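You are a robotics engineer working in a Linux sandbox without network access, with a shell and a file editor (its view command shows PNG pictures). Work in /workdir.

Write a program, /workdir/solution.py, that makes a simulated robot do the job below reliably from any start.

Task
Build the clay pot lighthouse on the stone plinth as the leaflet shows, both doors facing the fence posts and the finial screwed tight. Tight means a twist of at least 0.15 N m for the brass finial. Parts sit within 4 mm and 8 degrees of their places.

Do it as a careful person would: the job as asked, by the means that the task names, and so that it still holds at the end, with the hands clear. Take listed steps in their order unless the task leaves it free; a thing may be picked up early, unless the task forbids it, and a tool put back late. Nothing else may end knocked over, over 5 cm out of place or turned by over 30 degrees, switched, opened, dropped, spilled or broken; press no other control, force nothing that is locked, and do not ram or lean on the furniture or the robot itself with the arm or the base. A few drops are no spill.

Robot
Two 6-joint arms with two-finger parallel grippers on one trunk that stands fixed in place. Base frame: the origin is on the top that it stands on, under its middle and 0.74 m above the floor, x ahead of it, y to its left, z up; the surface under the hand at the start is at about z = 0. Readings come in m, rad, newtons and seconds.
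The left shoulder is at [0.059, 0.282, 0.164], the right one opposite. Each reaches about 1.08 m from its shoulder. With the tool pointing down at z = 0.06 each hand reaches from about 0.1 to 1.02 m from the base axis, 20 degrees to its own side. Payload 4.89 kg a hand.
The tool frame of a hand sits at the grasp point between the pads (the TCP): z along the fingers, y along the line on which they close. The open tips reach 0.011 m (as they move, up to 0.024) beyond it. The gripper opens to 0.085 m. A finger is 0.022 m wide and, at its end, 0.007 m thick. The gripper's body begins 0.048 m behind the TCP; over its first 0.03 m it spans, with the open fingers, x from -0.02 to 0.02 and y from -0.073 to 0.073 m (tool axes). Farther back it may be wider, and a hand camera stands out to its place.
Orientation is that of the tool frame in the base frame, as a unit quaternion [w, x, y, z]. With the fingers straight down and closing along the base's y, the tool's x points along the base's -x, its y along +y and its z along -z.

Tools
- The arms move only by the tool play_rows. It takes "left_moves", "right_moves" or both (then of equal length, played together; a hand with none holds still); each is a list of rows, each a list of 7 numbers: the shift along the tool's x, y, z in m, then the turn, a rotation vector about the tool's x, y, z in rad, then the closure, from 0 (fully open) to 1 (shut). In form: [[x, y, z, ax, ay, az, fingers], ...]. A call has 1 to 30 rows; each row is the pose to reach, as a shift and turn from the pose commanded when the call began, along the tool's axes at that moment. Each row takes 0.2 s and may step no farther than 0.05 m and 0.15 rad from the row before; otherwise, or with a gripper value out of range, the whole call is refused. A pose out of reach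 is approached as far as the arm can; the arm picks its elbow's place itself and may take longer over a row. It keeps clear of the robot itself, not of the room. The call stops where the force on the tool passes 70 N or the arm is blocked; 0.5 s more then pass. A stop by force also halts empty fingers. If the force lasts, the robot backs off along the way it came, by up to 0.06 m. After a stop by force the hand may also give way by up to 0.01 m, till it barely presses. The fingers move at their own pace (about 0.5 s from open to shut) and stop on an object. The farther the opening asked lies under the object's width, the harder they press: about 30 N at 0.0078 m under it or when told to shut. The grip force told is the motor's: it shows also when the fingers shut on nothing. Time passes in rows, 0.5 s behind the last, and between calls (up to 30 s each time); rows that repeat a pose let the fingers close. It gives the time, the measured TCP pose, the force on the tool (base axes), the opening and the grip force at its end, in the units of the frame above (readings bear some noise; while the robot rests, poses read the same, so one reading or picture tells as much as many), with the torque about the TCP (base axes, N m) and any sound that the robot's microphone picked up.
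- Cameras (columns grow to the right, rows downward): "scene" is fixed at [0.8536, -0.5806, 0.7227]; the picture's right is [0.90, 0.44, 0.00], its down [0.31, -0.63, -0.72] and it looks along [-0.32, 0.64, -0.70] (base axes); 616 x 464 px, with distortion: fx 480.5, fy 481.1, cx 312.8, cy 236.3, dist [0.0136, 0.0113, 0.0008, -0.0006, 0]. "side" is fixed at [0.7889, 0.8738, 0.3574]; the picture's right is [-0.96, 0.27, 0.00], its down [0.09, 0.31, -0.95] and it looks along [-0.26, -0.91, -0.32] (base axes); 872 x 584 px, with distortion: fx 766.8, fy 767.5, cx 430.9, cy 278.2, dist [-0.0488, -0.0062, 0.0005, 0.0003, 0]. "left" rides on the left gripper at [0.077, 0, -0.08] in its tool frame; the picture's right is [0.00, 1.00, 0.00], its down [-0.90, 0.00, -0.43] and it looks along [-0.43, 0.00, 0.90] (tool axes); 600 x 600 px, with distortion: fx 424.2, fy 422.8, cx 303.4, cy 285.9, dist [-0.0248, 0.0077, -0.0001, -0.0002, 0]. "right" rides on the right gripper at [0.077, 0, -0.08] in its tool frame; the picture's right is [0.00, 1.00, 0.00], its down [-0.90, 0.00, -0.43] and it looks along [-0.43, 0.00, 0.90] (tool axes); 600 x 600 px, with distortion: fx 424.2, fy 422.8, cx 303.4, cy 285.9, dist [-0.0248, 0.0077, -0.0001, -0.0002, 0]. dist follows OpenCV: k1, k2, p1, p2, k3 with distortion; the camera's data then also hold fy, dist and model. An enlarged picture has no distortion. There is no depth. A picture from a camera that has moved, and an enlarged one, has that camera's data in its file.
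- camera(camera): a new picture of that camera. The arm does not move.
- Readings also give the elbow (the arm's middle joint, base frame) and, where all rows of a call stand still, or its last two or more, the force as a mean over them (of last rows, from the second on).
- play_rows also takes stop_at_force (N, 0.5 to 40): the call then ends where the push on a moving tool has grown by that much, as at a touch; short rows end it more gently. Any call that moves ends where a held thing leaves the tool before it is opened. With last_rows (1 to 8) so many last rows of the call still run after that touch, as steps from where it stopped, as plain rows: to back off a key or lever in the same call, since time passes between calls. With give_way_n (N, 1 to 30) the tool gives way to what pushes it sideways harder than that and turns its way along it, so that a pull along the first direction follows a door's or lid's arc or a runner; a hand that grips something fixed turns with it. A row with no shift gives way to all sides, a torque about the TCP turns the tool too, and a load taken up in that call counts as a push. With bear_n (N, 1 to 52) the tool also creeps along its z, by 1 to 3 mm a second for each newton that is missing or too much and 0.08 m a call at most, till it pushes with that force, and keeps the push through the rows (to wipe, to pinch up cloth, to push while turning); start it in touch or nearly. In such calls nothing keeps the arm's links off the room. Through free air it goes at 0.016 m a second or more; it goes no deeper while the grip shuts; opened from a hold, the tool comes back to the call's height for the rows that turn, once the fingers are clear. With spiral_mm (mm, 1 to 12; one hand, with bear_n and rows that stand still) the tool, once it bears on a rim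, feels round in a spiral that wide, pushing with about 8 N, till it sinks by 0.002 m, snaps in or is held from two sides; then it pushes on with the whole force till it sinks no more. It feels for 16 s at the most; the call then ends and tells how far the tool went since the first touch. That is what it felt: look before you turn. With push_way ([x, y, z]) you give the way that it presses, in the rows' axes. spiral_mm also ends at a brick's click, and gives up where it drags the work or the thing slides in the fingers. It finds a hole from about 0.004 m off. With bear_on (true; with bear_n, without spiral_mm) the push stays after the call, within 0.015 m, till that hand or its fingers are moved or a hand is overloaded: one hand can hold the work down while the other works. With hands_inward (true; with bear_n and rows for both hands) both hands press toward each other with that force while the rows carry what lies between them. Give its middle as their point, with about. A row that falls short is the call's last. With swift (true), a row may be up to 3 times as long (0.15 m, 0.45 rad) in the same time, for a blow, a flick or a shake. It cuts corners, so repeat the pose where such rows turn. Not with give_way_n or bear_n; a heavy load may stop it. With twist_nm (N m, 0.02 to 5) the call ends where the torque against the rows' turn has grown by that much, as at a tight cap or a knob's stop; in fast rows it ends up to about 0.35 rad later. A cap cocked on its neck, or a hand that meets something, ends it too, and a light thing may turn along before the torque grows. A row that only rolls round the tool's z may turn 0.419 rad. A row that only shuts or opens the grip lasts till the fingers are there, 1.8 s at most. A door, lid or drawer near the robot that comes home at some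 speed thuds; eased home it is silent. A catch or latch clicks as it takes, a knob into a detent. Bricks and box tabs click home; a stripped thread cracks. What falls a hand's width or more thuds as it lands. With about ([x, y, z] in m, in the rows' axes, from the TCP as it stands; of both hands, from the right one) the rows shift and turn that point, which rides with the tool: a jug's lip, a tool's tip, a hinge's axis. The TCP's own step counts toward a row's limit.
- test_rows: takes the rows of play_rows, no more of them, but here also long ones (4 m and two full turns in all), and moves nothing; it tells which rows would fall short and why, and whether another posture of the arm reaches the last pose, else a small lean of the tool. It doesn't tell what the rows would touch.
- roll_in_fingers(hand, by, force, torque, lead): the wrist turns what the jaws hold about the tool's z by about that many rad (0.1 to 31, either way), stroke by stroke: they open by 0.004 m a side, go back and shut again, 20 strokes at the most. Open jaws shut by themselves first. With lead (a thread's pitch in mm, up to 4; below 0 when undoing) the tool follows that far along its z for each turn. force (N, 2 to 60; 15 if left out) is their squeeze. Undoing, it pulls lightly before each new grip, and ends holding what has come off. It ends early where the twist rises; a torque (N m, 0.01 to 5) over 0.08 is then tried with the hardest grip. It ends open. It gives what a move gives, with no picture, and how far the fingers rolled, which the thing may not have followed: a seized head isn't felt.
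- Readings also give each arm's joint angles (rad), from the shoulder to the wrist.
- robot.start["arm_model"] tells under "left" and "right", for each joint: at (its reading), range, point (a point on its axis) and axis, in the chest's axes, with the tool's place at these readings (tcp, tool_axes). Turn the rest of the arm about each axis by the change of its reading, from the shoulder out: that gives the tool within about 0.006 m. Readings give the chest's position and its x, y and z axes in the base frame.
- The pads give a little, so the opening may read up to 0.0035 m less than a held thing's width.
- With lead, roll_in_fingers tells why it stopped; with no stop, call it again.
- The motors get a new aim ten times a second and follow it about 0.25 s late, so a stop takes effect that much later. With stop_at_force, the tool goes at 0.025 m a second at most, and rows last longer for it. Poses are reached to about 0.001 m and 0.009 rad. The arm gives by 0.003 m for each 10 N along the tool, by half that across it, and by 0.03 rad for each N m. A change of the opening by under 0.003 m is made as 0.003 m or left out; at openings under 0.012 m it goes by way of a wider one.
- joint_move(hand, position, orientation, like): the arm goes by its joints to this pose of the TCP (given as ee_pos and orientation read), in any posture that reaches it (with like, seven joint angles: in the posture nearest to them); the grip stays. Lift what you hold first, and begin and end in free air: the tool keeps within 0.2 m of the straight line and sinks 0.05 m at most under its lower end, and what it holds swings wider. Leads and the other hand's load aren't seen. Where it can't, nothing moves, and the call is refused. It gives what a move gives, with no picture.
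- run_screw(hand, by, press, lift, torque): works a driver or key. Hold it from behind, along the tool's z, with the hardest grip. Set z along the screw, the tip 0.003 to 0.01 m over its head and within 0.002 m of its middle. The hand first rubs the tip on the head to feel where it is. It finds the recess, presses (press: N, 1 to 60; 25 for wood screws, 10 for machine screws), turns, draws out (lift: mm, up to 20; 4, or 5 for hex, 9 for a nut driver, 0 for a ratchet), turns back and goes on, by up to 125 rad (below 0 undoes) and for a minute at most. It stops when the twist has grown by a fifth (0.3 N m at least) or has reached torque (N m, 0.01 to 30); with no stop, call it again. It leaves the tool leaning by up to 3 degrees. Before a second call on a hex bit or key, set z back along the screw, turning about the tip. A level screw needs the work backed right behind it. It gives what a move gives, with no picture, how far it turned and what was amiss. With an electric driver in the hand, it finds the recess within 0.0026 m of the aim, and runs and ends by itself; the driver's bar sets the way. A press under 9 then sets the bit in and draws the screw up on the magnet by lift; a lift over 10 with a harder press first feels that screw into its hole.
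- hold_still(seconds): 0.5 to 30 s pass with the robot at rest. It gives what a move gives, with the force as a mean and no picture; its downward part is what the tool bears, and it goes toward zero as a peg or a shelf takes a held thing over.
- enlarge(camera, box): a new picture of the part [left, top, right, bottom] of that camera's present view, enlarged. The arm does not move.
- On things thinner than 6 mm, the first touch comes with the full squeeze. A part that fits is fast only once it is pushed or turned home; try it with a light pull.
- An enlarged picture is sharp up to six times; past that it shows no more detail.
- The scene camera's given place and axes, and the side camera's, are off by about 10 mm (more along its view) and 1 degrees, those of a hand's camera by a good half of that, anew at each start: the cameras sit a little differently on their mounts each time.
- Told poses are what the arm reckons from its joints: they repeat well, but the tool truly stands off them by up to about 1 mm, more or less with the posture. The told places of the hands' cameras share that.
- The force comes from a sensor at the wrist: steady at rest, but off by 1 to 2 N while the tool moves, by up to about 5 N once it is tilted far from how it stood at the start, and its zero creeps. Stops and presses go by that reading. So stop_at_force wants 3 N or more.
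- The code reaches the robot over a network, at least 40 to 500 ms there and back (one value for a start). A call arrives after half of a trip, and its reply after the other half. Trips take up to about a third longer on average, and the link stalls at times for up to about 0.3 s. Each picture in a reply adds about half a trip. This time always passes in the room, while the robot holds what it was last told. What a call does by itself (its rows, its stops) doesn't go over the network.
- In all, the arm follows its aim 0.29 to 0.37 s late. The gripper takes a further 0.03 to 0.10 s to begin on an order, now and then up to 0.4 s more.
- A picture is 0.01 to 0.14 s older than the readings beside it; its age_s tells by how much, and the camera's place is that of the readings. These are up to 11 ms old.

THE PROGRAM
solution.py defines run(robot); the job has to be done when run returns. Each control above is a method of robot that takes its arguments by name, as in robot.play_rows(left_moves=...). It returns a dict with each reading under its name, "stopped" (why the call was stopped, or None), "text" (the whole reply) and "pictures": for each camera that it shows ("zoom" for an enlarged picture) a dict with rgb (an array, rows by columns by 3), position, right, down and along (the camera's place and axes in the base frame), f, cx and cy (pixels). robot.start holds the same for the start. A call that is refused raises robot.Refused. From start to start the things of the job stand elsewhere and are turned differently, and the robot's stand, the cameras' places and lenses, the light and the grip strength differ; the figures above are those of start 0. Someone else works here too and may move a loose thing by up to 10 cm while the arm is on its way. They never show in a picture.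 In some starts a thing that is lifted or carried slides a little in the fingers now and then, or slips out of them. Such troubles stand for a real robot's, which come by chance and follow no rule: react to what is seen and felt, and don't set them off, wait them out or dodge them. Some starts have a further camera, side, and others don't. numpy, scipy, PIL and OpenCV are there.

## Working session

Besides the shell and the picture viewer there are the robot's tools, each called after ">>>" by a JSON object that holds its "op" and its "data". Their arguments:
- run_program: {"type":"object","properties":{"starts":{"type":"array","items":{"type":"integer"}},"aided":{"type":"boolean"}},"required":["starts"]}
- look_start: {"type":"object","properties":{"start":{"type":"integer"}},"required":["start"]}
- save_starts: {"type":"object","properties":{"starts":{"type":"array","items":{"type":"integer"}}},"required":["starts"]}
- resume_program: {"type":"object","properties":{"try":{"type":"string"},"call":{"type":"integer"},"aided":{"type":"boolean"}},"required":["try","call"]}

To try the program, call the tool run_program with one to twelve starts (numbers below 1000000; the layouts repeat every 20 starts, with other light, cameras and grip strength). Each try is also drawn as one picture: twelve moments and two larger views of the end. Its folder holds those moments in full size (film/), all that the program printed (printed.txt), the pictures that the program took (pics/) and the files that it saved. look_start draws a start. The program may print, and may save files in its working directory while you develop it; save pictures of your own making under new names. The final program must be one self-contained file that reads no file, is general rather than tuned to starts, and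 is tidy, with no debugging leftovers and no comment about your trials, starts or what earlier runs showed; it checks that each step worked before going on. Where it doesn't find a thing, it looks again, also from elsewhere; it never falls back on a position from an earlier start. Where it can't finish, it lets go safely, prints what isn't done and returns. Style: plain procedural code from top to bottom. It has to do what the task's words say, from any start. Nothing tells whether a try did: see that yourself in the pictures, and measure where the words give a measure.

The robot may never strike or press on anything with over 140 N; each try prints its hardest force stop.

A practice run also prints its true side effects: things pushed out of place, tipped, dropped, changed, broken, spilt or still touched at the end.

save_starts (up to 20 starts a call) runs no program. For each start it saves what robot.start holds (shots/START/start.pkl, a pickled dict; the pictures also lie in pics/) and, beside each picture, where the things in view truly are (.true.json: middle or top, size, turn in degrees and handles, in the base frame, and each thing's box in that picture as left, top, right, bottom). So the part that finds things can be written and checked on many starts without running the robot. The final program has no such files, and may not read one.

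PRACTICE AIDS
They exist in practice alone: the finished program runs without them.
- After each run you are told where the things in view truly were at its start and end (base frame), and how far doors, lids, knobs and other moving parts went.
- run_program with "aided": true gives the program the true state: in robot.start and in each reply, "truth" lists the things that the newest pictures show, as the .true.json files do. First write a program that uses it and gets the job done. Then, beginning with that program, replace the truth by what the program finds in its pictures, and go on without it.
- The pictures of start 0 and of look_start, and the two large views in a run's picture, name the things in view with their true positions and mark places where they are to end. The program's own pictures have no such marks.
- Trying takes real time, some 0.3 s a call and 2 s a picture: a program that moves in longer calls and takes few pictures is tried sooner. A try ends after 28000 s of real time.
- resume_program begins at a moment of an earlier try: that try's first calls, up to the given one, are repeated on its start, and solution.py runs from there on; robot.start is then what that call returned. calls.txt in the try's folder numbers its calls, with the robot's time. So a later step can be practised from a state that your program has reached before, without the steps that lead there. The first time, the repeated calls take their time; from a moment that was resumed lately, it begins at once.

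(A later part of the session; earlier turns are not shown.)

```bash
cd /workdir && sed -n 520,1113p dev/m.py
```

```text
    known = STATE["loose"] + STATE["built"] + pegs(STATE["plinth"]["right"])
    for part in find_parts(views, missing_kinds(), known, area):
        part = dict(settle(views, part), door=False)
        if part["kind"] in DOORS and part["flat"]:
            bearing, seen = find_door(views, part)
            part.update(R=part["R"] @ turn_z(bearing), door=seen)
        STATE["loose"].append(part)
        log("found", part["kind"], centre(part) * 1000, "lean %.1f score %.2f" % (np.degrees(lean(part)), part["score"]), part["flat"], part.get("door"))  # DEV


def search_bench():
    """Looks over the whole bench again, from new places, while parts are missing."""
    for shift in SURVEY_SHIFTS[1:]:
        if missing_kinds():
            take_stock([view for hand in (STATE["busy"], other_hand(STATE["busy"])) for view in overview(hand, shift)])


def search_near(point):
    """Looks for the missing parts round a point, then everywhere."""
    point = np.r_[point[:2], 0.02]
    views = [look_at(point, turn_z(angle) @ [1, 0, 3], distance=0.34) for angle in np.radians([60, 180, 300])]
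    take_stock(views, (point[0] - 0.18, point[0] + 0.18, point[1] - 0.18, point[1] + 0.18))
    search_bench()


def survey():
    """Finds the plinth, the furniture and the parts."""
    for hand in HANDS:
        unfold(hand)
    STATE["idle"] = {hand: joints_for(hand, *pose(hand)) for hand in HANDS}
    park("left")
    wide, plinths = {}, {hand: dict(score=0.0) for hand in HANDS}
    for shift, least, hand in ((*round_, hand) for round_ in zip(SURVEY_SHIFTS, (0.85, 0.8, 0.55)) for hand in HANDS):
        wide[hand] = overview(hand, shift)
        STATE["wood"][hand] = wood_colour(wide[hand])
        plinths[hand] = measure_plinth(hand, wide[hand])
        if all(plinth["score"] > least for plinth in plinths.values()) and plinth_shift(*plinths.values()) < 0.008:
            break
    else:
        raise Trouble("the plinth wasn't found")
    views = wide["right"] + wide["left"]
    for view in views:
        mask_robot(view)
    map_bench(views, plinths["right"])
    STATE.update(plinth=plinths, furniture=furniture_points())
    log("leaflet", STATE["leaflet"]["p"] * 1000, np.degrees(rotvec(STATE["leaflet"]["R"])), STATE["leaflet"]["score"])  # DEV
    take_stock(views)
    search_bench()


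# ---------------------------------------------------------------- planning

# Grips: the hand's tilt from the part's axis (degrees), the height at which the fingers' middle
# line meets that axis and how far the tips go past it (mm), and how little the grip is liked.
GRIPS = {
    "spacer": [(0, 26, 12, 0), (20, 26, 12, 0.2), (-20, 26, 12, 0.4), (40, 24, 12, 0.2), (60, 23, 12, 0.2),
               (65, 27, 10, 0.5), (60, 20, 3, 2), (70, 20, 4, 2)],
    "bead": [(0, 24, 12, 0), (20, 24, 10, 0.5), (-20, 24, 10, 0.7), (60, 18, 6, 3), (70, 18, 7, 3)],
    **dict.fromkeys(("saucer", "lantern roof", "cottage roof"), [
        (0, 14, 12, 0), (20, 25.1, 20.6, 1.5), (-20, 25.1, 20.6, 1.5), (35, 18.8, 12.8, 2.5), (-35, 18.8, 12.8, 2.5)]),
    "finial": [(0, 14, 11, 0), (25, 17, 10, 2), (-25, 17, 10, 2), (60, 14, 4, 3), (70, 14, 5, 3)],
    "post": [(0, 37, 12, 0), (20, 37, 10, 0.5), (-20, 37, 10, 0.7), (40, 39, 9, 1), (60, 33, 0, 2), (70, 33, 2, 2)],
    **{kind: [(tilt, 1000 * KINDS[kind]["height"] - below, 12, dislike) for tilt, below, dislike in
              ((0, 10, 0), (20, 10, 0.2), (-20, 10, 0.4), (40, 12, 0.2), (60, 14, 0.2), (68, 14, 0.4))]
       for kind in KINDS if "pot" in kind}}
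SPARE, APPROACH, LIFT = 0.014, 0.04, 0.05
LYING = 0.9
NO_PLAN = dict(cost=np.inf)


def make_grip(kind, tilt, hold, past, dislike):
    """The TCP in the part's frame before any roll, and the width that the pads meet."""
    R = hand_axes(0.0, np.radians(tilt))
    tips = (hold * UP + past * R[:, 2]) / 1000
    pad = tips + grid(-0.011, 0.012, -0.036, 0.001, 0.002, 0).reshape(-1, 3) @ R[:, [0, 2, 1]].T
    skin = surface(kind, 0.001)
    skin = skin[cKDTree(pad[:, ::2]).query(skin[:, ::2], distance_upper_bound=0.0015)[0] < 1]
    width = 2 * skin[:, 1].max()
    return dict(p=tips - tip_reach(width) * R[:, 2], R=R, width=width, tilt=tilt, dislike=dislike)


@functools.cache
def grips(kind):
    return [make_grip(kind, *grip) for grip in GRIPS[kind]]


def grip_pose(part, grip, roll):
    R = part["R"] @ turn(np.multiply.outer(roll, UP))
    return part["p"] + R @ grip["p"], R @ grip["R"]


def standoff(p, R):
    return p - 0.06 * R[..., 2] + 0.05 * UP, R


def cheapest(plans):
    return min([NO_PLAN, *plans], key=lambda plan: plan["cost"])


def access(hand, part, grip, scene):
    """For each roll, how crowded it is to have the hand on a part there: coming or going open,
    and raising or lowering it shut."""
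    p, R = grip_pose(part, grip, ROLLS)
    back = p - APPROACH * R[..., 2]
    loose = np.concatenate([np.linspace(p, back, 4), np.linspace(back, standoff(p, R)[0], 3)[1:]])
    q = joints_for(hand, np.concatenate([loose[::-1], np.linspace(p, p + part.get("clear", LIFT) * UP, 5)]), R[None])
    room = np.minimum(leeway(hand, q[:6], grip["width"] + SPARE, scene).min(0),
                      leeway(hand, q[6:], grip["width"], scene).min(0))
    smooth = abs(np.diff(q, axis=0)).max((0, 2)) < 0.7
    return np.where(smooth, crowding(room), np.inf) + grip["dislike"] / 2 + crossing(hand, p) / 2


def plan_move(part, goal):
    """The best hand, grip and roll to take a part to a goal. The goal's yaw counts if it has a door."""
    scene, best = obstacles(part), NO_PLAN
    swing = abs(np.angle(np.exp(1j * (ROLLS[:, None] - ROLLS + yaw_of(part["R"] @ goal["R"].T)))))
    for hand in HANDS:
        for grip in grips(part["kind"]):
            if goal.get("screw") and grip["tilt"]:
                continue
            extra = 0.3 * (hand != STATE["busy"]) + STATE["failed"].count((hand, grip["tilt"]))
            there = access(hand, goal, grip, scene) + extra
            if there.min() < best["cost"]:
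                cost = access(hand, part, grip, scene)[:, None] + there + 0.1 * swing
                if goal.get("door"):
                    cost[~np.eye(len(ROLLS), dtype=bool)] = np.inf
                take, put = np.unravel_index(cost.argmin(), cost.shape)
                if cost.min() < best["cost"]:
                    best = dict(cost=cost.min(), hand=hand, grip=grip, roll=ROLLS[take], part=part,
                                goal=goal, yaw=ROLLS[put] - ROLLS[take])
    return best


def free_spots(part, count):
    """Roomy places on the bare bench, well apart from each other."""
    radius = KINDS[part["kind"]]["radius"]
    points = STATE["bench"] * [1, 1, 0]
    bare = cv2.morphologyEx(STATE["bare"].astype(np.uint8), cv2.MORPH_CLOSE, np.ones((3, 3)))
    fine = cv2.distanceTransform(bare, cv2.DIST_L2, 3) * 0.003 > radius + 0.012
    points = points[::4, ::4][fine[::4, ::4]]
    for slab in STATE["boards"] + [dict(STATE["plinth"]["right"], half=PLINTH_HALF)]:
        points = points[(abs((points - slab["p"]) @ slab["R"])[:, :2] - slab["half"]).max(1) > radius + 0.015]
    points = points[(points[:, 0] > 0.28) & (points[:, 0] < 0.65)]
    room = obstacles(part).query(points + 0.02 * UP)[0]
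    merit = np.minimum(room, 0.12) - 0.08 * np.linalg.norm(points - part["p"], axis=1)
    chosen = []
    for k in np.argsort(-merit):
        if len(chosen) < count and room[k] > radius + 0.02 and all(
                np.linalg.norm(points[k] - other) > 0.07 for other in chosen):
            chosen.append(points[k])
    return [dict(kind=part["kind"], p=point, R=np.eye(3), flat=True) for point in chosen]


def without(part, planner, *arguments):
    """What a planner finds once a part has been taken away."""
    everything = STATE["loose"]
    STATE["loose"] = [other for other in everything if other is not part]
    plan = planner(*arguments)
    STATE["loose"] = everything
    return plan


def plan_stopover(part, goal):
    """A move to a free place from which the goal is easier to reach."""
    best = NO_PLAN
    for spot in free_spots(part, 6):
        onward = without(part, plan_move, spot, dict(goal, door=False))
        if onward["cost"] + 2 < best["cost"]:
            first = plan_move(part, dict(spot, R=goal["R"] @ turn_z(-onward["yaw"]), door=part["door"]))
            best = cheapest([best, dict(first, cost=first["cost"] + onward["cost"] + 2)])
    return best


def plan_step(parts, goal):
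    """The best first move for any of these parts toward the goal."""
    plan = cheapest(plan_move(part, goal) for part in parts if part["door"] or not goal["door"])
    return plan if plan["cost"] < 8 else cheapest([plan] + [plan_stopover(part, goal) for part in parts])


def plan_clearing(parts, goal):
    """A move that takes another part out of the way."""
    def distance(other):
        return min(np.hypot(*(other["p"] - thing["p"])[:2]) for thing in parts + [goal])

    others = [other for other in STATE["loose"] if other["kind"] != goal["kind"] and distance(other) < 0.15]
    moves = []
    for other in sorted(others, key=distance)[:4]:
        move = cheapest(plan_move(other, spot) for spot in free_spots(other, 5))
        moves.append(dict(move, cost=move["cost"] + min(without(other, plan_step, parts, goal)["cost"],
                                                        100 + 1000 * distance(other))))
    return cheapest(moves)


def choose_move(goal):
    """Plans the next move for a step, looking closer at parts where the plan depends on it."""
    while True:
        parts = [part for part in STATE["loose"] if part["kind"] == goal["kind"]]
        if not parts:
            raise Trouble(f"no {goal['kind']} was found")
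        known = [part for part in parts if part["flat"] or part.get("examined")]
        if goal["door"] and known and not known[0]["door"] and lean(known[0]) < LYING:
            learn_door(known[0], [])
        plan = plan_step(known, goal)
        if plan["cost"] > 8 and len(known) < len(parts):
            examine(next(part for part in parts if not any(part is other for other in known)))
            continue
        for part in parts:
            if plan["cost"] > 8 and part["kind"] in ("spacer", "bead") and lean(part) > LYING:
                part.update(flipped(part))
                reverse = plan_step([part], goal)
                if reverse["cost"] < plan["cost"]:
                    plan = reverse
                else:
                    part.update(flipped(part))
        if plan["cost"] > 30:
            plan = cheapest([plan, plan_clearing(parts, goal)])
        if plan["cost"] == np.inf:
            raise Trouble(f"there is no room to take the {goal['kind']}")
        return plan


# ---------------------------------------------------------------- taking and setting down

RINGS = [radius * turn_z(2 * np.pi * k / count + 100 * radius)[:, 0]
         for radius, count in ((0, 1), (0.0015, 5), (0.003, 10)) for k in range(count)]
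PITCH, TORQUE = 1.25, 0.25


def squared(R):
    """A held part's axes in the tool's frame, once the pads have turned it parallel to them."""
    return turn(np.cross(R[:, 2], unit(R[:, 2] * [1, 0, 1]))) @ R


def take(plan):
    """Goes to a part, looking three times on the way in, grips it and lifts it clear."""
    hand, part, grip, roll = (plan[key] for key in ("hand", "part", "grip", "roll"))
    STATE["opening"][hand] = OPEN
    go(hand, *standoff(*grip_pose(part, grip, roll)))
    views = [snap(hand)]
    confirm(part, views)
    STATE["opening"][hand] = grip["width"] + SPARE
    for short, step in ((APPROACH, 0.02), (0, 0.005), (0, 0.002)):
        p, R = grip_pose(part, grip, roll)
        guard = {} if short else dict(stop_at_force=5)
        if not slide(hand, p - short * R[:, 2], R, step, **guard) and np.linalg.norm(pose(hand)[0] - p) > 0.0025:
            forget(part)
            raise Trouble(f"the fingers met something by the {part['kind']}")
        if len(views) < 3:
            views.append(snap(hand))
            confirm(part, views)
    bearing, seen = find_door(views, part) if part["door"] else (0, False)
    log("door", np.degrees(bearing), seen) if part["door"] else None  # DEV
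    set_fingers(hand, 0)
    forget(part)
    width = float(reading(hand, "width"))
    log("gripped", "%.1f %.1f" % (width * 1000, grip["width"] * 1000))  # DEV
    if abs(width - grip["width"]) > 0.006:
        raise Trouble(f"the fingers missed the {part['kind']}")
    p, R = pose(hand)
    axes = squared(R.T @ part["R"] @ turn_z(bearing * seen))
    STATE["held"] = dict(posed(part["kind"], (centre(part) - p) @ R * [1, 0, 1], axes), width=width, door=part["door"],
                         goals=[plan["goal"]], yaw=plan["yaw"], misses=0, on_rod=part.get("clear") == 0)
    STATE["clear"] = p[2] + part.get("clear", LIFT)
    rise(hand, part.get("clear", LIFT), 0.005 if "clear" in part else 0.015, touching=True)


def measure_held(view):
    """Measures how the part sits between the pads; gives False where it can't be made out."""
    view = dict(view, screens=[])
    p, R = view["tool"]
    guess, in_tool = held_part(), np.kron(np.eye(2), R.T)
    tight, loose = (np.diag(1 / np.array(give)) @ in_tool for give in (
        (0.008, 0.012, 0.008, 0.0007, 0.002, 0.0005), (0.03, 0.2, 0.03, 0.006, 0.002, 0.006)))
    part = fit_part([view], guess, tight, (0.002, 0.0015, 0.001, 0.001), trust=0.75)
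    slid = max((fit_part([view], dict(guess, p=guess["p"] - drop * UP), loose,
                         (0.006, 0.004, 0.003, 0.002, 0.001, 0.001), trust=0.75) for drop in (0, 0.005, 0.011)),
               key=lambda fit: fit["score"])
    for name, fit in (("tight", part), ("loose", slid)):  # DEV
        log("held", name, (centre(fit) - centre(guess)) @ R * 1000, np.degrees(rotvec(fit["R"] @ guess["R"].T) @ R), "%.2f" % fit["score"], "y %.2f" % ((centre(fit) - p) @ R[:, 1] * 1000))  # DEV
    if slid["score"] > part["score"] + 0.1:
        part = slid
    if part["score"] > 0.4:
        STATE["held"].update(posed(part["kind"], (centre(part) - p) @ R * [1, 0, 1], squared(R.T @ part["R"])))
    return part["score"] > 0.4


def located(hand, goal, yaw=0.0):
    """A goal where this hand finds it now, turned by a yaw."""
    if "place" in goal:
        plinth = STATE["plinth"][hand]
        goal = dict(goal, p=plinth["p"] + plinth["R"] @ goal["place"], R=plinth["R"])
    return dict(goal, R=goal["R"] @ turn_z(yaw))


def holding_pose(goal, height, shift=0):
    """The TCP's pose that has the held part this high over its goal."""
    R = goal["R"] @ STATE["held"]["R"].T
    return goal["p"] + height * UP + shift - R @ STATE["held"]["p"], R


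def height_over(goal):
    return held_part()["p"][2] - goal["p"][2]


def choose_goal(hand):
    """The best of the held part's goals and its yaw there, for the way that it is held."""
    held, scene, choices = STATE["held"], obstacles(), []
    grip = dict(p=0.002 * UP - held["p"] @ held["R"], R=held["R"].T, width=held["width"], dislike=0)
    for goal in held["goals"]:
        yaws = (0 if goal.get("door") else held["yaw"]) + ROLLS
        cost = access(hand, located(hand, goal, yaws[0]), grip, scene) + 0.3 * np.minimum(ROLLS, 2 * np.pi - ROLLS)
        best = 0 if goal.get("door") else cost.argmin()
        choices.append(dict(cost=cost[best], goal=goal, yaw=yaws[best]))
    choice = cheapest(choices)
    if choice["cost"] == np.inf:
        raise Trouble(f"there is no room to set the {held['kind']} down")
    return choice["goal"], choice["yaw"]


def hover(hand):
    """Carries the held part to over its goal, and measures both anew from there."""
    plinth_has_moved()
    for _ in range(3):
        goal, yaw = choose_goal(hand)
        go(hand, *holding_pose(located(hand, goal, yaw), goal.get("clear", LIFT)))
        STATE["clear"] = pose(hand)[0][2]
        view = snap(hand)
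        if not measure_held(view) and "place" in goal:
            raise Trouble(f"the {goal['kind']} has shifted in the fingers")
        if not plinth_has_moved():
            break
    if "place" in goal:
        track_plinth(view)
    goal = located(hand, goal, yaw)
    slide(hand, *holding_pose(goal, goal.get("clear", LIFT)))
    return goal


def sink(hand, depth, step, force):
    """Lowers the hand till it touches, first easing off whatever pushes it sideways."""
    p, R = STATE["aim"][hand]
    push = (reading(hand, "contact_force") - STATE["free"]) * [1, 1, 0]
    if np.linalg.norm(push) > 1.2:
        slide(hand, p + unit(push) * min(0.0002 + np.linalg.norm(push) / 4500, 0.0015), R, touching=True)
    return rise(hand, -depth, step, touching=True, stop_at_force=force)


def bring_to_entry(hand, goal, shift=0):
    slide(hand, *holding_pose(goal, goal["entry"] + 0.003, shift), 0.005, stop_at_force=5)
    if height_over(goal) > goal["entry"] + 0.006:
        raise Trouble(f"the {goal['kind']} met something over its place")
    STATE["free"] = reading(hand, "contact_force")


def thread_on(hand, goal):
    """Feels for the hole in widening rings till the part sinks."""
    for shift in RINGS:
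        bring_to_entry(hand, goal, shift)
        for _ in range(2):
            sink(hand, height_over(goal) - goal["entry"] + 0.0055, 0.001, 4)
            log("thread", shift * 1000, (held_part()["p"] - goal["p"] - goal["entry"] * UP) * 1000, reading(hand, "contact_force") - STATE["free"])  # DEV
            if height_over(goal) < goal["entry"] - 0.004:
                return
        rise(hand, goal["entry"] + 0.003 - height_over(goal))
    raise Trouble(f"the {goal['kind']} doesn't go on")


def seat(hand, goal):
    """Takes the part straight down till it rests."""
    for _ in range(14):
        height = height_over(goal)
        log("seat", (held_part()["p"] - goal["p"]) * 1000, reading(hand, "contact_force") - STATE["free"])  # DEV
        if height < 0.007:
            sink(hand, height + 0.004, 0.0008, 5)
            log("seated", (held_part()["p"] - goal["p"]) * 1000, reading(hand, "contact_force") - STATE["free"])  # DEV
            if height_over(goal) < 0.0035 or "place" not in goal:
                return
        elif not sink(hand, min(height - 0.005, 0.04), 0.004, 12 if "place" in goal else 5):
            if "place" not in goal and height_over(goal) < 0.025:
                return
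    raise Trouble(f"the {goal['kind']} sticks")


def screw_tight(hand, goal):
    """Turns the finial down the rod's thread till the wrist feels the torque, with the finial low."""
    low, STATE["held"] = holding_pose(goal, 0)[0][2], None
    STATE["opening"][hand] = 2 * KINDS["finial"]["radius"] + SPARE
    for by, torque in ((20, TORQUE), (13, TORQUE), (10, TORQUE), (6, TORQUE), (5, 0.21), (5, 0.18), (5, 0.18)):
        stopped = call("roll_in_fingers", hand=hand, by=by, lead=PITCH, torque=torque)["stopped"]
        height = pose(hand)[0][2] - low
        log("screw", stopped, STATE["reply"].get("fingers rolled"), "%.1f" % (height * 1000), torque)  # DEV
        if "torque asked" in str(stopped) and height < 0.0035:
            print(f"The finial took a twist of {torque} N m.")
            return
        if stopped and height >= 0.0035:
            call("roll_in_fingers", hand=hand, by=-3, lead=-PITCH)
        elif height < -0.0005:
            set_fingers(hand, STATE["opening"][hand])
            rise(hand, 0.001 - height)
    raise Trouble("the finial doesn't get tight")


def let_go(hand):
    """Opens the fingers a little and backs off."""
    width = STATE["held"]["width"] + SPARE if STATE["held"] else STATE["opening"][hand] or OPEN
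    STATE["held"] = None
    set_fingers(hand, min(width, OPEN))
    p, R = pose(hand)
    slide(hand, p - APPROACH * R[:, 2], R, 0.012)
    STATE["opening"][hand] = OPEN
    slide(hand, *standoff(p, R))


def set_down(hand):
    """Brings the held part to its goal and lets go of it there; gives that goal."""
    held = STATE["held"]
    goal = located(hand, held["goals"][0], held["yaw"]) if held["on_rod"] else hover(hand)
    STATE.update(free=reading(hand, "contact_force"), last=goal["p"])
    checkpoint("hover")  # DEV
    if goal.get("screw"):
        if not held["on_rod"]:
            bring_to_entry(hand, goal)
            for _ in range(2):
                sink(hand, height_over(goal) - goal["entry"] + 0.004, 0.0008, 4)
                log("thread", (held_part()["p"] - goal["p"] - goal["entry"] * UP) * 1000, reading(hand, "contact_force") - STATE["free"])  # DEV
        screw_tight(hand, goal)
    else:
        if "place" in goal:
            thread_on(hand, goal)
        seat(hand, goal)
    let_go(hand)
    return dict(goal, door=held["door"])


# ---------------------------------------------------------------- the job


def leaflet_steps():
    """Each part's seat in the plinth's frame, the height over it at which its hole meets the
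    rod, the dowel or the deck, and the height at which it is clear of them."""
    steps = []
    for peg, tip, kinds in ((ROD, KINDS["rod"]["height"], ORDER[:9]), (DOWEL, KINDS["dowel"]["height"], ORDER[9:11])):
        top = DECK
        for kind in kinds:
            profile = KINDS[kind]["profile"]
            ceiling = profile[0, 1]
            foot = max(top - ceiling, DECK)
            steps.append(dict(kind=kind, place=peg + foot * UP, entry=tip - foot - ceiling, clear=tip - foot + 0.02))
            top = foot + (profile[-2, 1] if kind == "saucer" else KINDS[kind]["height"])
    for hole in HOLES:
        steps.append(dict(kind="post", place=hole - HOLE_DEPTH * UP, entry=HOLE_DEPTH, clear=HOLE_DEPTH + 0.03,
                          sunk=HOLE_DEPTH + 0.001))
    return [dict(step, number=number, door=step["kind"] in DOORS, screw=step["kind"] == "finial")
            for number, step in enumerate(steps)]


def seen_at_seat(step, view, raised=0.0):
    """The step's part as a view shows it at its seat, or None."""
    seat_ = located(view["hand"], step)
    seat_["p"] = seat_["p"] + raised * UP
    part = fit_part([view], seat_, ties(0.02, 0.0015, 0.001), (0.003, 0.002, 0.0012), trust=0.7)
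    log("placed", step["kind"], (centre(part) - centre(seat_)) * 1000, "lean %.1f score %.2f" % (np.degrees(lean(part)), part["score"]))  # DEV
    if part["score"] > 0.5 and np.linalg.norm(centre(part) - centre(seat_)) < 0.0035 and lean(part) < 0.1:
        return part
    return None


def accept(step, view, tight):
    """Counts a step as done if a view shows its part seated, with the door to the fence and the
    finial tight. A seated part that fails in these counts as loose again. Gives False for an empty seat."""
    track_plinth(view)
    part = seen_at_seat(step, view)
    if step["screw"] and not tight:
        part = part or seen_at_seat(step, view, 0.005)
    if part is None:
        return False
    part["flat"], done = True, True
    if step["screw"] and not tight:
        part["clear"], done = 0, False
    elif step["door"]:
        STATE["loose"].append(part)
        learn_door(part, [view])
        forget(part)
        error = np.degrees(yaw_of(part["R"] @ STATE["plinth"]["right"]["R"].T))
        log("door error %.1f" % error)  # DEV
        done = abs(error) < 5
    STATE["built" if done else "loose"].append(part)
    return True


def look_for_seated(step, tight=False):
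    """Looks at a step's seat from two sides, and accepts what stands there."""
    seat_ = located("right", step)
    return any(accept(step, look_at(centre(seat_), seat_["R"] @ [1, side, 2]), tight) for side in (-0.7, 0.7))


def advance(step):
    """One move toward a step: a part goes to its seat, or to a free place on the way there."""
    if not STATE["held"]:
        plinth_has_moved()
        plan = choose_move(located("right", step))
        log("plan", plan["part"]["kind"], "cost %.1f" % plan["cost"], plan["hand"], "tilt", plan["grip"]["tilt"], "roll %.0f yaw %.0f" % (np.degrees(plan["roll"]), np.degrees(plan["yaw"])), plan["part"]["p"] * 1000, plan["goal"]["p"] * 1000)  # DEV
        STATE["trying"] = (plan["hand"], plan["grip"]["tilt"])
        take(plan)
    hand = STATE["busy"]
    part = set_down(hand)
    if "place" not in part:
        STATE["loose"].append(part)
        confirm(part, [snap(hand)])
        return
    plinth_has_moved()
    if not accept(step, snap(hand), tight=True) and not look_for_seated(step, tight=True):
        raise Trouble(f"the {step['kind']} isn't on its seat")


def recover(step):
    """Gets clear after a trouble. A part still held is tried once more and then put aside;
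    a part that was lost is looked for."""
    hand, held = STATE["busy"], STATE["held"]
    STATE["failed"].append(STATE["trying"])
    if held:
        rise(hand, max(STATE["clear"] - pose(hand)[0][2], 0), 0.005, touching=True)
        held["misses"] += 1
        if held["misses"] > 1:
            held["goals"] = free_spots(held_part(), 8)
        return
    if STATE["opening"][hand] < OPEN:
        STATE["opening"][hand] = max(STATE["opening"][hand], reading(hand, "width") + SPARE)
        let_go(hand)
    plinth_has_moved()
    near_seat = np.hypot(*(STATE["last"] - located("right", step)["p"])[:2]) < 0.05
    if step["kind"] in missing_kinds() and near_seat:
        look_for_seated(step)
    if missing_kinds():
        search_near(STATE["last"])


def undone():
    done = [part["number"] for part in STATE["built"]]
    return [step for step in leaflet_steps() if step["number"] not in done]


def build():
    """Works through the leaflet, with a limited number of moves for each part."""
    while undone():
        step, troubled = undone()[0], False
        STATE["failed"] = []
        for _ in range(10):
            checkpoint("step")  # DEV
            try:
                recover(step) if troubled else advance(step)
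                troubled = False
            except Trouble as trouble:
                print("Trouble:", trouble)
                log("TROUBLE", trouble)  # DEV
                troubled = True
            if STATE["built"] and STATE["built"][-1]["number"] == step["number"]:
                break
        else:
            raise Trouble(f"the {step['kind']} couldn't be brought to its place")


def withdraw():
    """Puts down what is still held and takes the hand out of the way."""
    hand = STATE["busy"]
    if STATE["held"]:
        try:
            rise(hand, max(STATE["clear"] - pose(hand)[0][2], 0), 0.005, touching=True)
            STATE["held"]["goals"] = free_spots(held_part(), 12)
            STATE["loose"].append(set_down(hand))
        except Trouble:
            rise(hand, -pose(hand)[0][2], 0.005, stop_at_force=5)
    if STATE["opening"][hand] < OPEN:
        let_go(hand)
    park(hand)


def run(robot):
    unknown_bench = dict(p=np.array([0.5, 0.04, 0]), R=np.eye(3), half=np.array([0.28, 0.22]), top=0.235)
    STATE.update(robot=robot, reply=robot.start, mount={hand: np.zeros(6) for hand in HANDS}, wood={}, plinth={},
                 watched={}, opening=dict.fromkeys(HANDS, OPEN), busy=None, held=None, trying=None, loose=[],
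                 built=[], last=unknown_bench["p"], boards=[unknown_bench], furniture=-UP[None])
    STATE["aim"] = {hand: pose(hand) for hand in HANDS}
    try:
        if not resumed():  # DEV
            survey()  # DEVINDENT
        build()
    except Trouble as trouble:
        print("Stopped:", trouble)
    try:
        withdraw()
    except Trouble as trouble:
        print("The hand isn't clear:", trouble)
    print("Not done: " + ", ".join(step["kind"] for step in undone()) if undone() else "The lighthouse is built.")
```

```bash
cd /workdir && sed -n 1,330p dev/v.py
```

```text
"""Builds the clay pot lighthouse on its plinth, in the order of the leaflet."""
import functools

import cv2
import numpy as np
from scipy.optimize import least_squares
from scipy.spatial import cKDTree
from scipy.spatial.transform import Rotation

# ---------------------------------------------------------------- the kit

RED, YELLOW, BLUE, WHITE, BLACK, CANE, STONE, HOLE, STEEL, PLAIN = range(10)
UP = np.array([0.0, 0.0, 1.0])


def lathe(paint, *corners):
    """A turned part from its corners (radius mm, height mm, paint of the face that follows)."""
    corners = np.array(corners, float)
    profile = corners[:, :2] / 1000
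    return dict(paint=paint, profile=profile, faces=corners[:-1, 2].astype(int),
                radius=profile[:, 0].max(), height=profile[:, 1].max())


def pot(body, rim, r_rim, h_rim, r_low, r_top, height):
    ceiling = height - 4.6
    return lathe(body, (5.1, ceiling, HOLE), (r_top - 3, ceiling, HOLE), (r_rim - 4, 0, rim),
                 (r_rim, 0, rim), (r_rim - 0.5, h_rim, rim), (r_low, h_rim + 2.2, body),
                 (r_top, height, body), (5.1, height, HOLE), (5.1, ceiling, HOLE))


def tube(paint, radius, height):
    return lathe(paint, (4.9, 0, paint), (radius, 0, paint), (radius, height - 0.3, paint),
                 (4.9, height, HOLE), (4.9, 0, HOLE))


KINDS = {
    "white pot": pot(WHITE, RED, 38, 12.3, 35.7, 22.7, 66),
    "red pot": pot(RED, WHITE, 33, 10.5, 30.5, 19.6, 55),
    "small pot": pot(WHITE, RED, 29, 9.8, 26.6, 17.0, 51),
    "cottage pot": pot(YELLOW, YELLOW, 26, 8.3, 23.9, 15.1, 42),
    "spacer": tube(CANE, 10.5, 36),
    "bead": tube(YELLOW, 13.9, 26),
    "saucer": lathe(BLACK, (4.9, 0, BLACK), (27.2, 0, BLACK), (27.2, 13.7, BLACK), (23.4, 13.7, BLACK),
                    (23.4, 4.7, BLACK), (4.9, 4.7, PLAIN), (4.9, 0, PLAIN)),
    "lantern roof": lathe(RED, (6, 0, RED), (21, 0, RED), (21, 8, RED), (4.7, 16, HOLE), (4.7, 2, HOLE)),
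    "cottage roof": lathe(BLUE, (0, 0, BLUE), (23.8, 0, BLUE), (23.8, 7.9, BLUE), (0, 24.2, BLUE)),
    "finial": lathe(YELLOW, (0, 0, YELLOW), (12, 0, YELLOW), (12, 12.7, YELLOW), (8.5, 13, YELLOW),
                    (8.5, 18, YELLOW), (4, 22.5, YELLOW), (0, 24, YELLOW)),
    "post": lathe(WHITE, (0, 0, WHITE), (5.7, 0, WHITE), (7, 1.3, WHITE), (7, 40, WHITE), (3, 44, WHITE),
                  (0, 44, WHITE)),
    "rod": lathe(STEEL, (4, 22, STEEL), (4, 223, STEEL), (3.2, 224, STEEL), (0, 224, STEEL)),
    "dowel": lathe(CANE, (4, 22, CANE), (4, 73, CANE), (2, 75, CANE), (0, 75, CANE)),
}
ORDER = ["white pot", "spacer", "red pot", "spacer", "small pot", "saucer", "bead", "lantern roof", "finial",
         "cottage pot", "cottage roof", "post", "post", "post", "post"]

# The plinth's own x runs from the rod toward the fence.
DECK = 0.022
ROD, DOWEL = np.array([-0.025, 0.04, 0.0]), np.array([-0.028, -0.055, 0.0])
PLINTH_HALF = np.array([0.075, 0.1])
HOLES = np.array([[0.054, across, DECK] for across in (-0.075, -0.025, 0.025, 0.075)])
HOLE_RADIUS, HOLE_DEPTH = 0.0073, 0.012

BOARD_HALF, BOARD_TOP = np.array([0.135, 0.1]), 0.009
LEAFLET_HALF, LEAFLET_LENGTH, LEAFLET_LEAN = 0.211, 0.3, np.radians(30)

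CAMERA_PLACE = np.array([0.077, 0, -0.08])
CAMERA_AXES = np.array([[0, -0.9028, -0.43], [1, 0, 0], [0, -0.43, 0.9028]])
OPEN = 0.085

STATE = {}

# ---------------------------------------------------------------- geometry


def unit(v):
    return v / np.maximum(np.linalg.norm(v, axis=-1, keepdims=True), 1e-12)


def turn(rotvec):
    return Rotation.from_rotvec(rotvec).as_matrix()


def turn_z(angle):
    return turn([0, 0, angle])


def rotvec(R):
    return Rotation.from_matrix(R).as_rotvec()


def ramp(x, middle, half):
    """0 to 1 as x goes from middle - half to middle + half."""
    return np.clip(0.5 + (x - middle) / (2 * half), 0, 1)


def grid(x0, x1, y0, y1, step, z):
    x, y = np.meshgrid(np.arange(x0, x1, step), np.arange(y0, y1, step))
    return np.dstack([x, y, np.full_like(x, z)])


SHEET = turn([0, -LEAFLET_LEAN, 0])


def centre(part):
    return part["p"] + part["R"][:, 2] * KINDS[part["kind"]]["height"] / 2


def cast(profile, origin, rays):
    """Distance to the first face of a turned part along each ray, and that face (-1 for none)."""
    r0, z0 = profile[:-1].T
    dr, dz = np.diff(profile, axis=0).T
    dz = np.where(abs(dz) < 1e-5, 1e-5, dz)
    e, g = r0 + dr / dz * (origin[2] - z0), dr / dz * rays[:, 2:]
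    a = (rays[:, :2] ** 2).sum(1)[:, None] - g * g
    b = (rays[:, :2] @ origin[:2])[:, None] - e * g
    c = origin[:2] @ origin[:2] - e * e
    with np.errstate(all="ignore"):
        t = (-b + np.array([-1, 1])[:, None, None] * np.sqrt(b * b - a * c)) / a
        along = (origin[2] + t * rays[:, 2:] - z0) / dz
        t = np.where((along >= 0) & (along <= 1) & (t > 0), t, np.inf).min(0)
    return t.min(1), np.where(np.isfinite(t.min(1)), t.argmin(1), -1)


def tip_reach(width):
    """How far the finger tips stand beyond the TCP at this opening."""
    return np.sqrt(0.0575 ** 2 - (width / 2 - 0.0055) ** 2) - 0.033


def chain(start, end, count):
    return np.linspace(np.array(start, float), np.array(end, float), count)


def carried(p, R, balls):
    """The middles and radii of balls that ride on a frame."""
    return p[..., None, :] + balls[:, :3] @ np.swapaxes(R, -1, -2), balls[:, 3]


def finger_balls(width):
    """Balls (x, y, z, radius; tool frame) that fill the fingers and their linkages."""
    y, tip = width / 2, tip_reach(width)
    knuckle, swing = tip - 0.0445, 0.68 - 9.4 * width
    crank = (0.0306 + 0.0317 * np.cos(swing), -0.0835 + 0.0317 * np.sin(swing))
    balls = [chain((x, y + 0.004, tip - 0.004, 0.0046), (x, y + 0.004, tip - 0.034, 0.0046), 6)
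             for x in (-0.007, 0, 0.007)]
    for x in (-0.006, 0.006):
        balls.append(chain((x, y + 0.009, knuckle + 0.02, 0.006), (x, y + 0.02, knuckle - 0.004, 0.011), 4))
        balls.append(chain((x, y + 0.024, knuckle - 0.012, 0.01), (x, *crank, 0.011), 4))
    for x in (-0.012, 0, 0.012):
        balls.append(chain((x, y + 0.008, knuckle, 0.008), (x, 0.013, -0.0775, 0.008), 6))
    balls = np.vstack(balls)
    return np.vstack([balls, balls * [1, -1, 1, 1]])


# ---------------------------------------------------------------- pictures


def make_view(picture, hand, tcp, width, other_arm, screens):
    """A picture without distortion, with the camera's place and what may stand before it."""
    rgb, f = picture["rgb"], picture["f"]
    if "dist" in picture:
        lens = np.array([[f, 0, picture["cx"]], [0, picture["fy"], picture["cy"]], [0, 0, 1]])
        ideal = np.array([[f, 0, picture["cx"]], [0, f, picture["cy"]], [0, 0, 1]])
        rgb = cv2.undistort(rgb, lens, np.array(picture["dist"], float), None, ideal)
    axes = Rotation.from_matrix(np.c_[picture["right"], picture["down"], picture["along"]]).as_matrix()
    tool = Rotation.from_matrix(axes @ CAMERA_AXES.T).as_matrix()
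    balls = np.vstack([np.c_[carried(tcp, tool, finger_balls(width))], other_arm])
    view = dict(hand=hand, img=cv2.GaussianBlur(rgb.astype(np.float32), (0, 0), 0.7), f=f,
                c=np.array([picture["cx"], picture["cy"]]), p=tcp + tool @ CAMERA_PLACE, R=axes,
                tool=(tcp, tool), robot=balls, screens=screens)
    mask_robot(view)
    return view


def mask_robot(view):
    view["free"] = np.zeros(view["img"].shape[:2], np.uint8)
    view["free"][6:-6, 6:-6] = 1
    p, R = eye(view)
    middles, radii = view["robot"][:, :3], view["robot"][:, 3]
    for uv, depth, radius in zip(project(view, middles), (middles - p) @ R[:, 2], radii):
        if depth > 2 * radius:
            cv2.circle(view["free"], tuple(int(c) for c in uv), int(1.15 * view["f"] * radius / depth), 0, -1)


def eye(view):
    """The camera's place and axes, corrected for how it sits on its mount."""
    mount = STATE["mount"][view["hand"]]
    return view["p"] + view["R"] @ mount[3:], view["R"] @ turn(mount[:3])


def project(view, points):
    p, R = eye(view)
    local = (points - p) @ R
    return view["c"] + view["f"] * local[..., :2] / np.maximum(local[..., 2:], 1e-3)


def lookup(image, uv, how=cv2.INTER_LINEAR):
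    uv = np.asarray(uv, np.float32)
    return cv2.remap(image, uv, None, how) if uv.ndim == 3 else cv2.remap(image, uv[None], None, how)[0]


def in_view(view, uv):
    return lookup(view["free"], uv, cv2.INTER_NEAREST) > 0


def hues(colours):
    """Redness, yellowness and lightness, all logarithmic."""
    logs = np.log(np.maximum(colours, 0) + 6)
    return np.stack([logs[..., 0] - logs[..., 1], logs[..., 1] - logs[..., 2],
                     np.maximum(logs[..., 0], logs[..., 2])], -1)


def wood_colour(views):
    bench = grid(0.36, 0.68, -0.4, 0.5, 0.005, 0)
    seen = [lookup(v["img"], project(v, bench))[in_view(v, project(v, bench))] for v in views]
    return np.median(hues(np.vstack(seen)), axis=0)


def paints(view, colours):
    """How much each colour looks like each paint, judged against the bench's wood."""
    a, b, light = np.moveaxis(hues(colours) - STATE["wood"][view["hand"]].astype(np.float32), -1, 0)
    red, blue = ramp(a, 0.45, 0.3), ramp(-a - b, 0.85, 0.25)
    grey = ramp(-a - b, 0.2, 0.17) * (1 - blue)
    return np.stack([red, ramp(b, 0.5, 0.3) * (1 - red), blue, grey * ramp(light, -0.65, 0.25),
                     ramp(-a - b, -0.05, 0.3) * (1 - blue) * ramp(light, -0.5, -0.7),
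                     ramp(b, 0.09, 0.08) * ramp(b, 0.8, -0.15) * (1 - red),
                     grey * ramp(light, -1.0, 0.4), 2 * ramp(light, -0.8, -1.1), 0 * a + 1, 0 * a], -1)


def hidden(view, points):
    """Which points the view's screening parts hide or nearly hide."""
    place, behind = eye(view)[0], np.zeros(len(points), bool)
    for part in view["screens"]:
        profile, origin = KINDS[part["kind"]]["profile"], (place - part["p"]) @ part["R"]
        rays = (points - place) @ part["R"]
        behind |= cast(profile + [0.0007, 0], origin, unit(rays))[0] < np.linalg.norm(rays, axis=1) - 0.003
    return behind


def find_edges(view, points, tangents, sides, reach, trust=0.0):
    """Looks across each modelled edge for a step between the paints on its two sides.

    A strong step between other colours counts by the share trust.
    Gives the step's offset in pixels, how clear it is (-1 where hidden), and the offset's
    derivative by the point's place."""
    p, R = eye(view)
    uv = project(view, points)
    along = unit(project(view, points + 1e-4 * tangents) - uv)
    across = along[:, ::-1] * [-1, 1]
    steps = np.arange(-int(2 * reach) - 4, int(2 * reach) + 5) / 2
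    line = uv[:, None] + steps[:, None] * across[:, None]
    colours = sum(lookup(view["img"], line + k * along[:, None], cv2.INTER_CUBIC) for k in (-1, 0, 1)) / 3
    slope = np.linalg.norm(colours[:, 2:] - colours[:, :-2], axis=2)
    before, here, after = slope[:, 2:-4], slope[:, 3:-3], slope[:, 4:-2]
    rows, steps = np.arange(len(uv)), steps[4:-4]
    likeness = paints(view, colours)
    first, second = likeness[rows, :, sides[:, 0]], likeness[rows, :, sides[:, 1]]
    change = first[:, :-8] - first[:, 8:] + second[:, 8:] - second[:, :-8]
    agree = np.where(sides[:, :1] == sides[:, 1:], 0.6 * np.minimum(first[:, :-8], first[:, 8:]),
                     np.clip(change / 0.3, 0, 1))
    agree = np.maximum(agree, trust * ramp(here, 5, 2.5) * np.where(sides[:, :1] == sides[:, 1:], 0.6, 1))
    merit = agree * np.sqrt(here) * ((here >= before) & (here > after)) * np.exp(-(steps / reach) ** 2)
    k = merit.argmax(1)
    a, b, c = before[rows, k], here[rows, k], after[rows, k]
    offset = steps[k] + np.clip(0.25 * (a - c) / np.minimum(a - 2 * b + c, -1e-6), -0.5, 0.5)
    clear = np.where(in_view(view, uv) & ~hidden(view, points), agree[rows, k] * ramp(b, 3, 2) * (merit[rows, k] > 0), -1)
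    local = (points - p) @ R
    pull = view["f"] / local[:, 2:] * np.c_[across, -(across * local[:, :2]).sum(1) / local[:, 2]]
    return offset, clear, pull @ R.T


def edge_weights(offset, clear, reach):
    return 2 * np.sqrt(np.maximum(clear, 0) / (1 + (offset / (0.3 * reach)) ** 2))


# ---------------------------------------------------------------- the parts


def outline(view, part):
    """The edges that a camera sees of a turned part: points, tangents, paints on either side."""
    kind = KINDS[part["kind"]]
    profile = kind["profile"]
    origin = (eye(view)[0] - part["p"]) @ part["R"]
    pixel = np.linalg.norm(origin) / view["f"]
    points, tangents = [], []
    for r, z in np.unique(profile[profile[:, 0] > 0], axis=0):
        angle = np.linspace(0, 2 * np.pi, int(12 + 1200 * r), endpoint=False)
        points.append(np.c_[r * np.cos(angle), r * np.sin(angle), z + 0 * angle])
        tangents.append(np.c_[-np.sin(angle), np.cos(angle), 0 * angle])
    for (r0, z0), (r1, z1) in zip(profile, profile[1:]):
        if z1 - z0 > 0.003:
            cosine = (r0 + (r1 - r0) / (z1 - z0) * (origin[2] - z0)) / max(np.hypot(*origin[:2]), 1e-6)
            for sign in (-1, 1) if abs(cosine) < 0.98 else ():
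                angle = np.arctan2(origin[1], origin[0]) + sign * np.arccos(cosine)
                ends = np.array([[r * np.cos(angle), r * np.sin(angle), z] for r, z in ((r0, z0), (r1, z1))])
                line = np.linspace(*ends, int(4 + 300 * (z1 - z0)))[1:-1]
                points.append(line)
                tangents.append(np.tile(unit(ends[1] - ends[0]), (len(line), 1)))
    points, tangents = np.vstack(points), np.vstack(tangents)
    rays = unit(points - origin)
    seen = cast(profile, origin, rays)[0] > np.linalg.norm(points - origin, axis=1) - 0.001
    seen &= points[:, 2] >= part.get("sunk", -1)
    points, tangents, rays = points[seen], tangents[seen], rays[seen]
    aside = pixel * unit(np.cross(rays, tangents))
    faces = np.stack([cast(profile, origin, unit(points + s * aside - origin))[1] for s in (-2, -0.1, 0.1, 2)], 1)
    colours = np.where(faces < 0, PLAIN, kind["faces"][faces])
    normals = unit(np.diff(profile, axis=0))
    crease = (normals[faces[:, 1]] * normals[faces[:, 2]]).sum(1) < 0.85
    keep = np.where(colours[:, 1] == colours[:, 2],
                    crease & (colours == colours[:, :1]).all(1) & (colours[:, 0] < HOLE),
                    (colours[:, 0] == colours[:, 1]) & (colours[:, 2] == colours[:, 3]))
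    sides = colours[:, 1:3]
    sides[(sides == STEEL).any(1)] = STEEL
    return part["p"] + points[keep] @ part["R"].T, tangents[keep] @ part["R"].T, sides[keep]


def fit_part(views, guess, stiffness, reaches, trust=0.0):
    """Moves a part till its outline lies on the edges in the views.

    stiffness (6 x 6) ties its turn and its centre to the guess. "score" tells the share of
    the outline that was found, leaving out the worst views."""
    part = dict(guess, score=0.0)
    half = KINDS[part["kind"]]["height"] / 2
    for reach in reaches:
        middle = centre(part)
        drift = np.r_[rotvec(part["R"] @ guess["R"].T), middle - centre(guess)]
        rows, wanted, shares = [stiffness], [-stiffness @ drift], []
        for view in views:
            if np.any(abs(project(view, middle) - view["c"]) > 1.2 * view["c"]):
                continue
```

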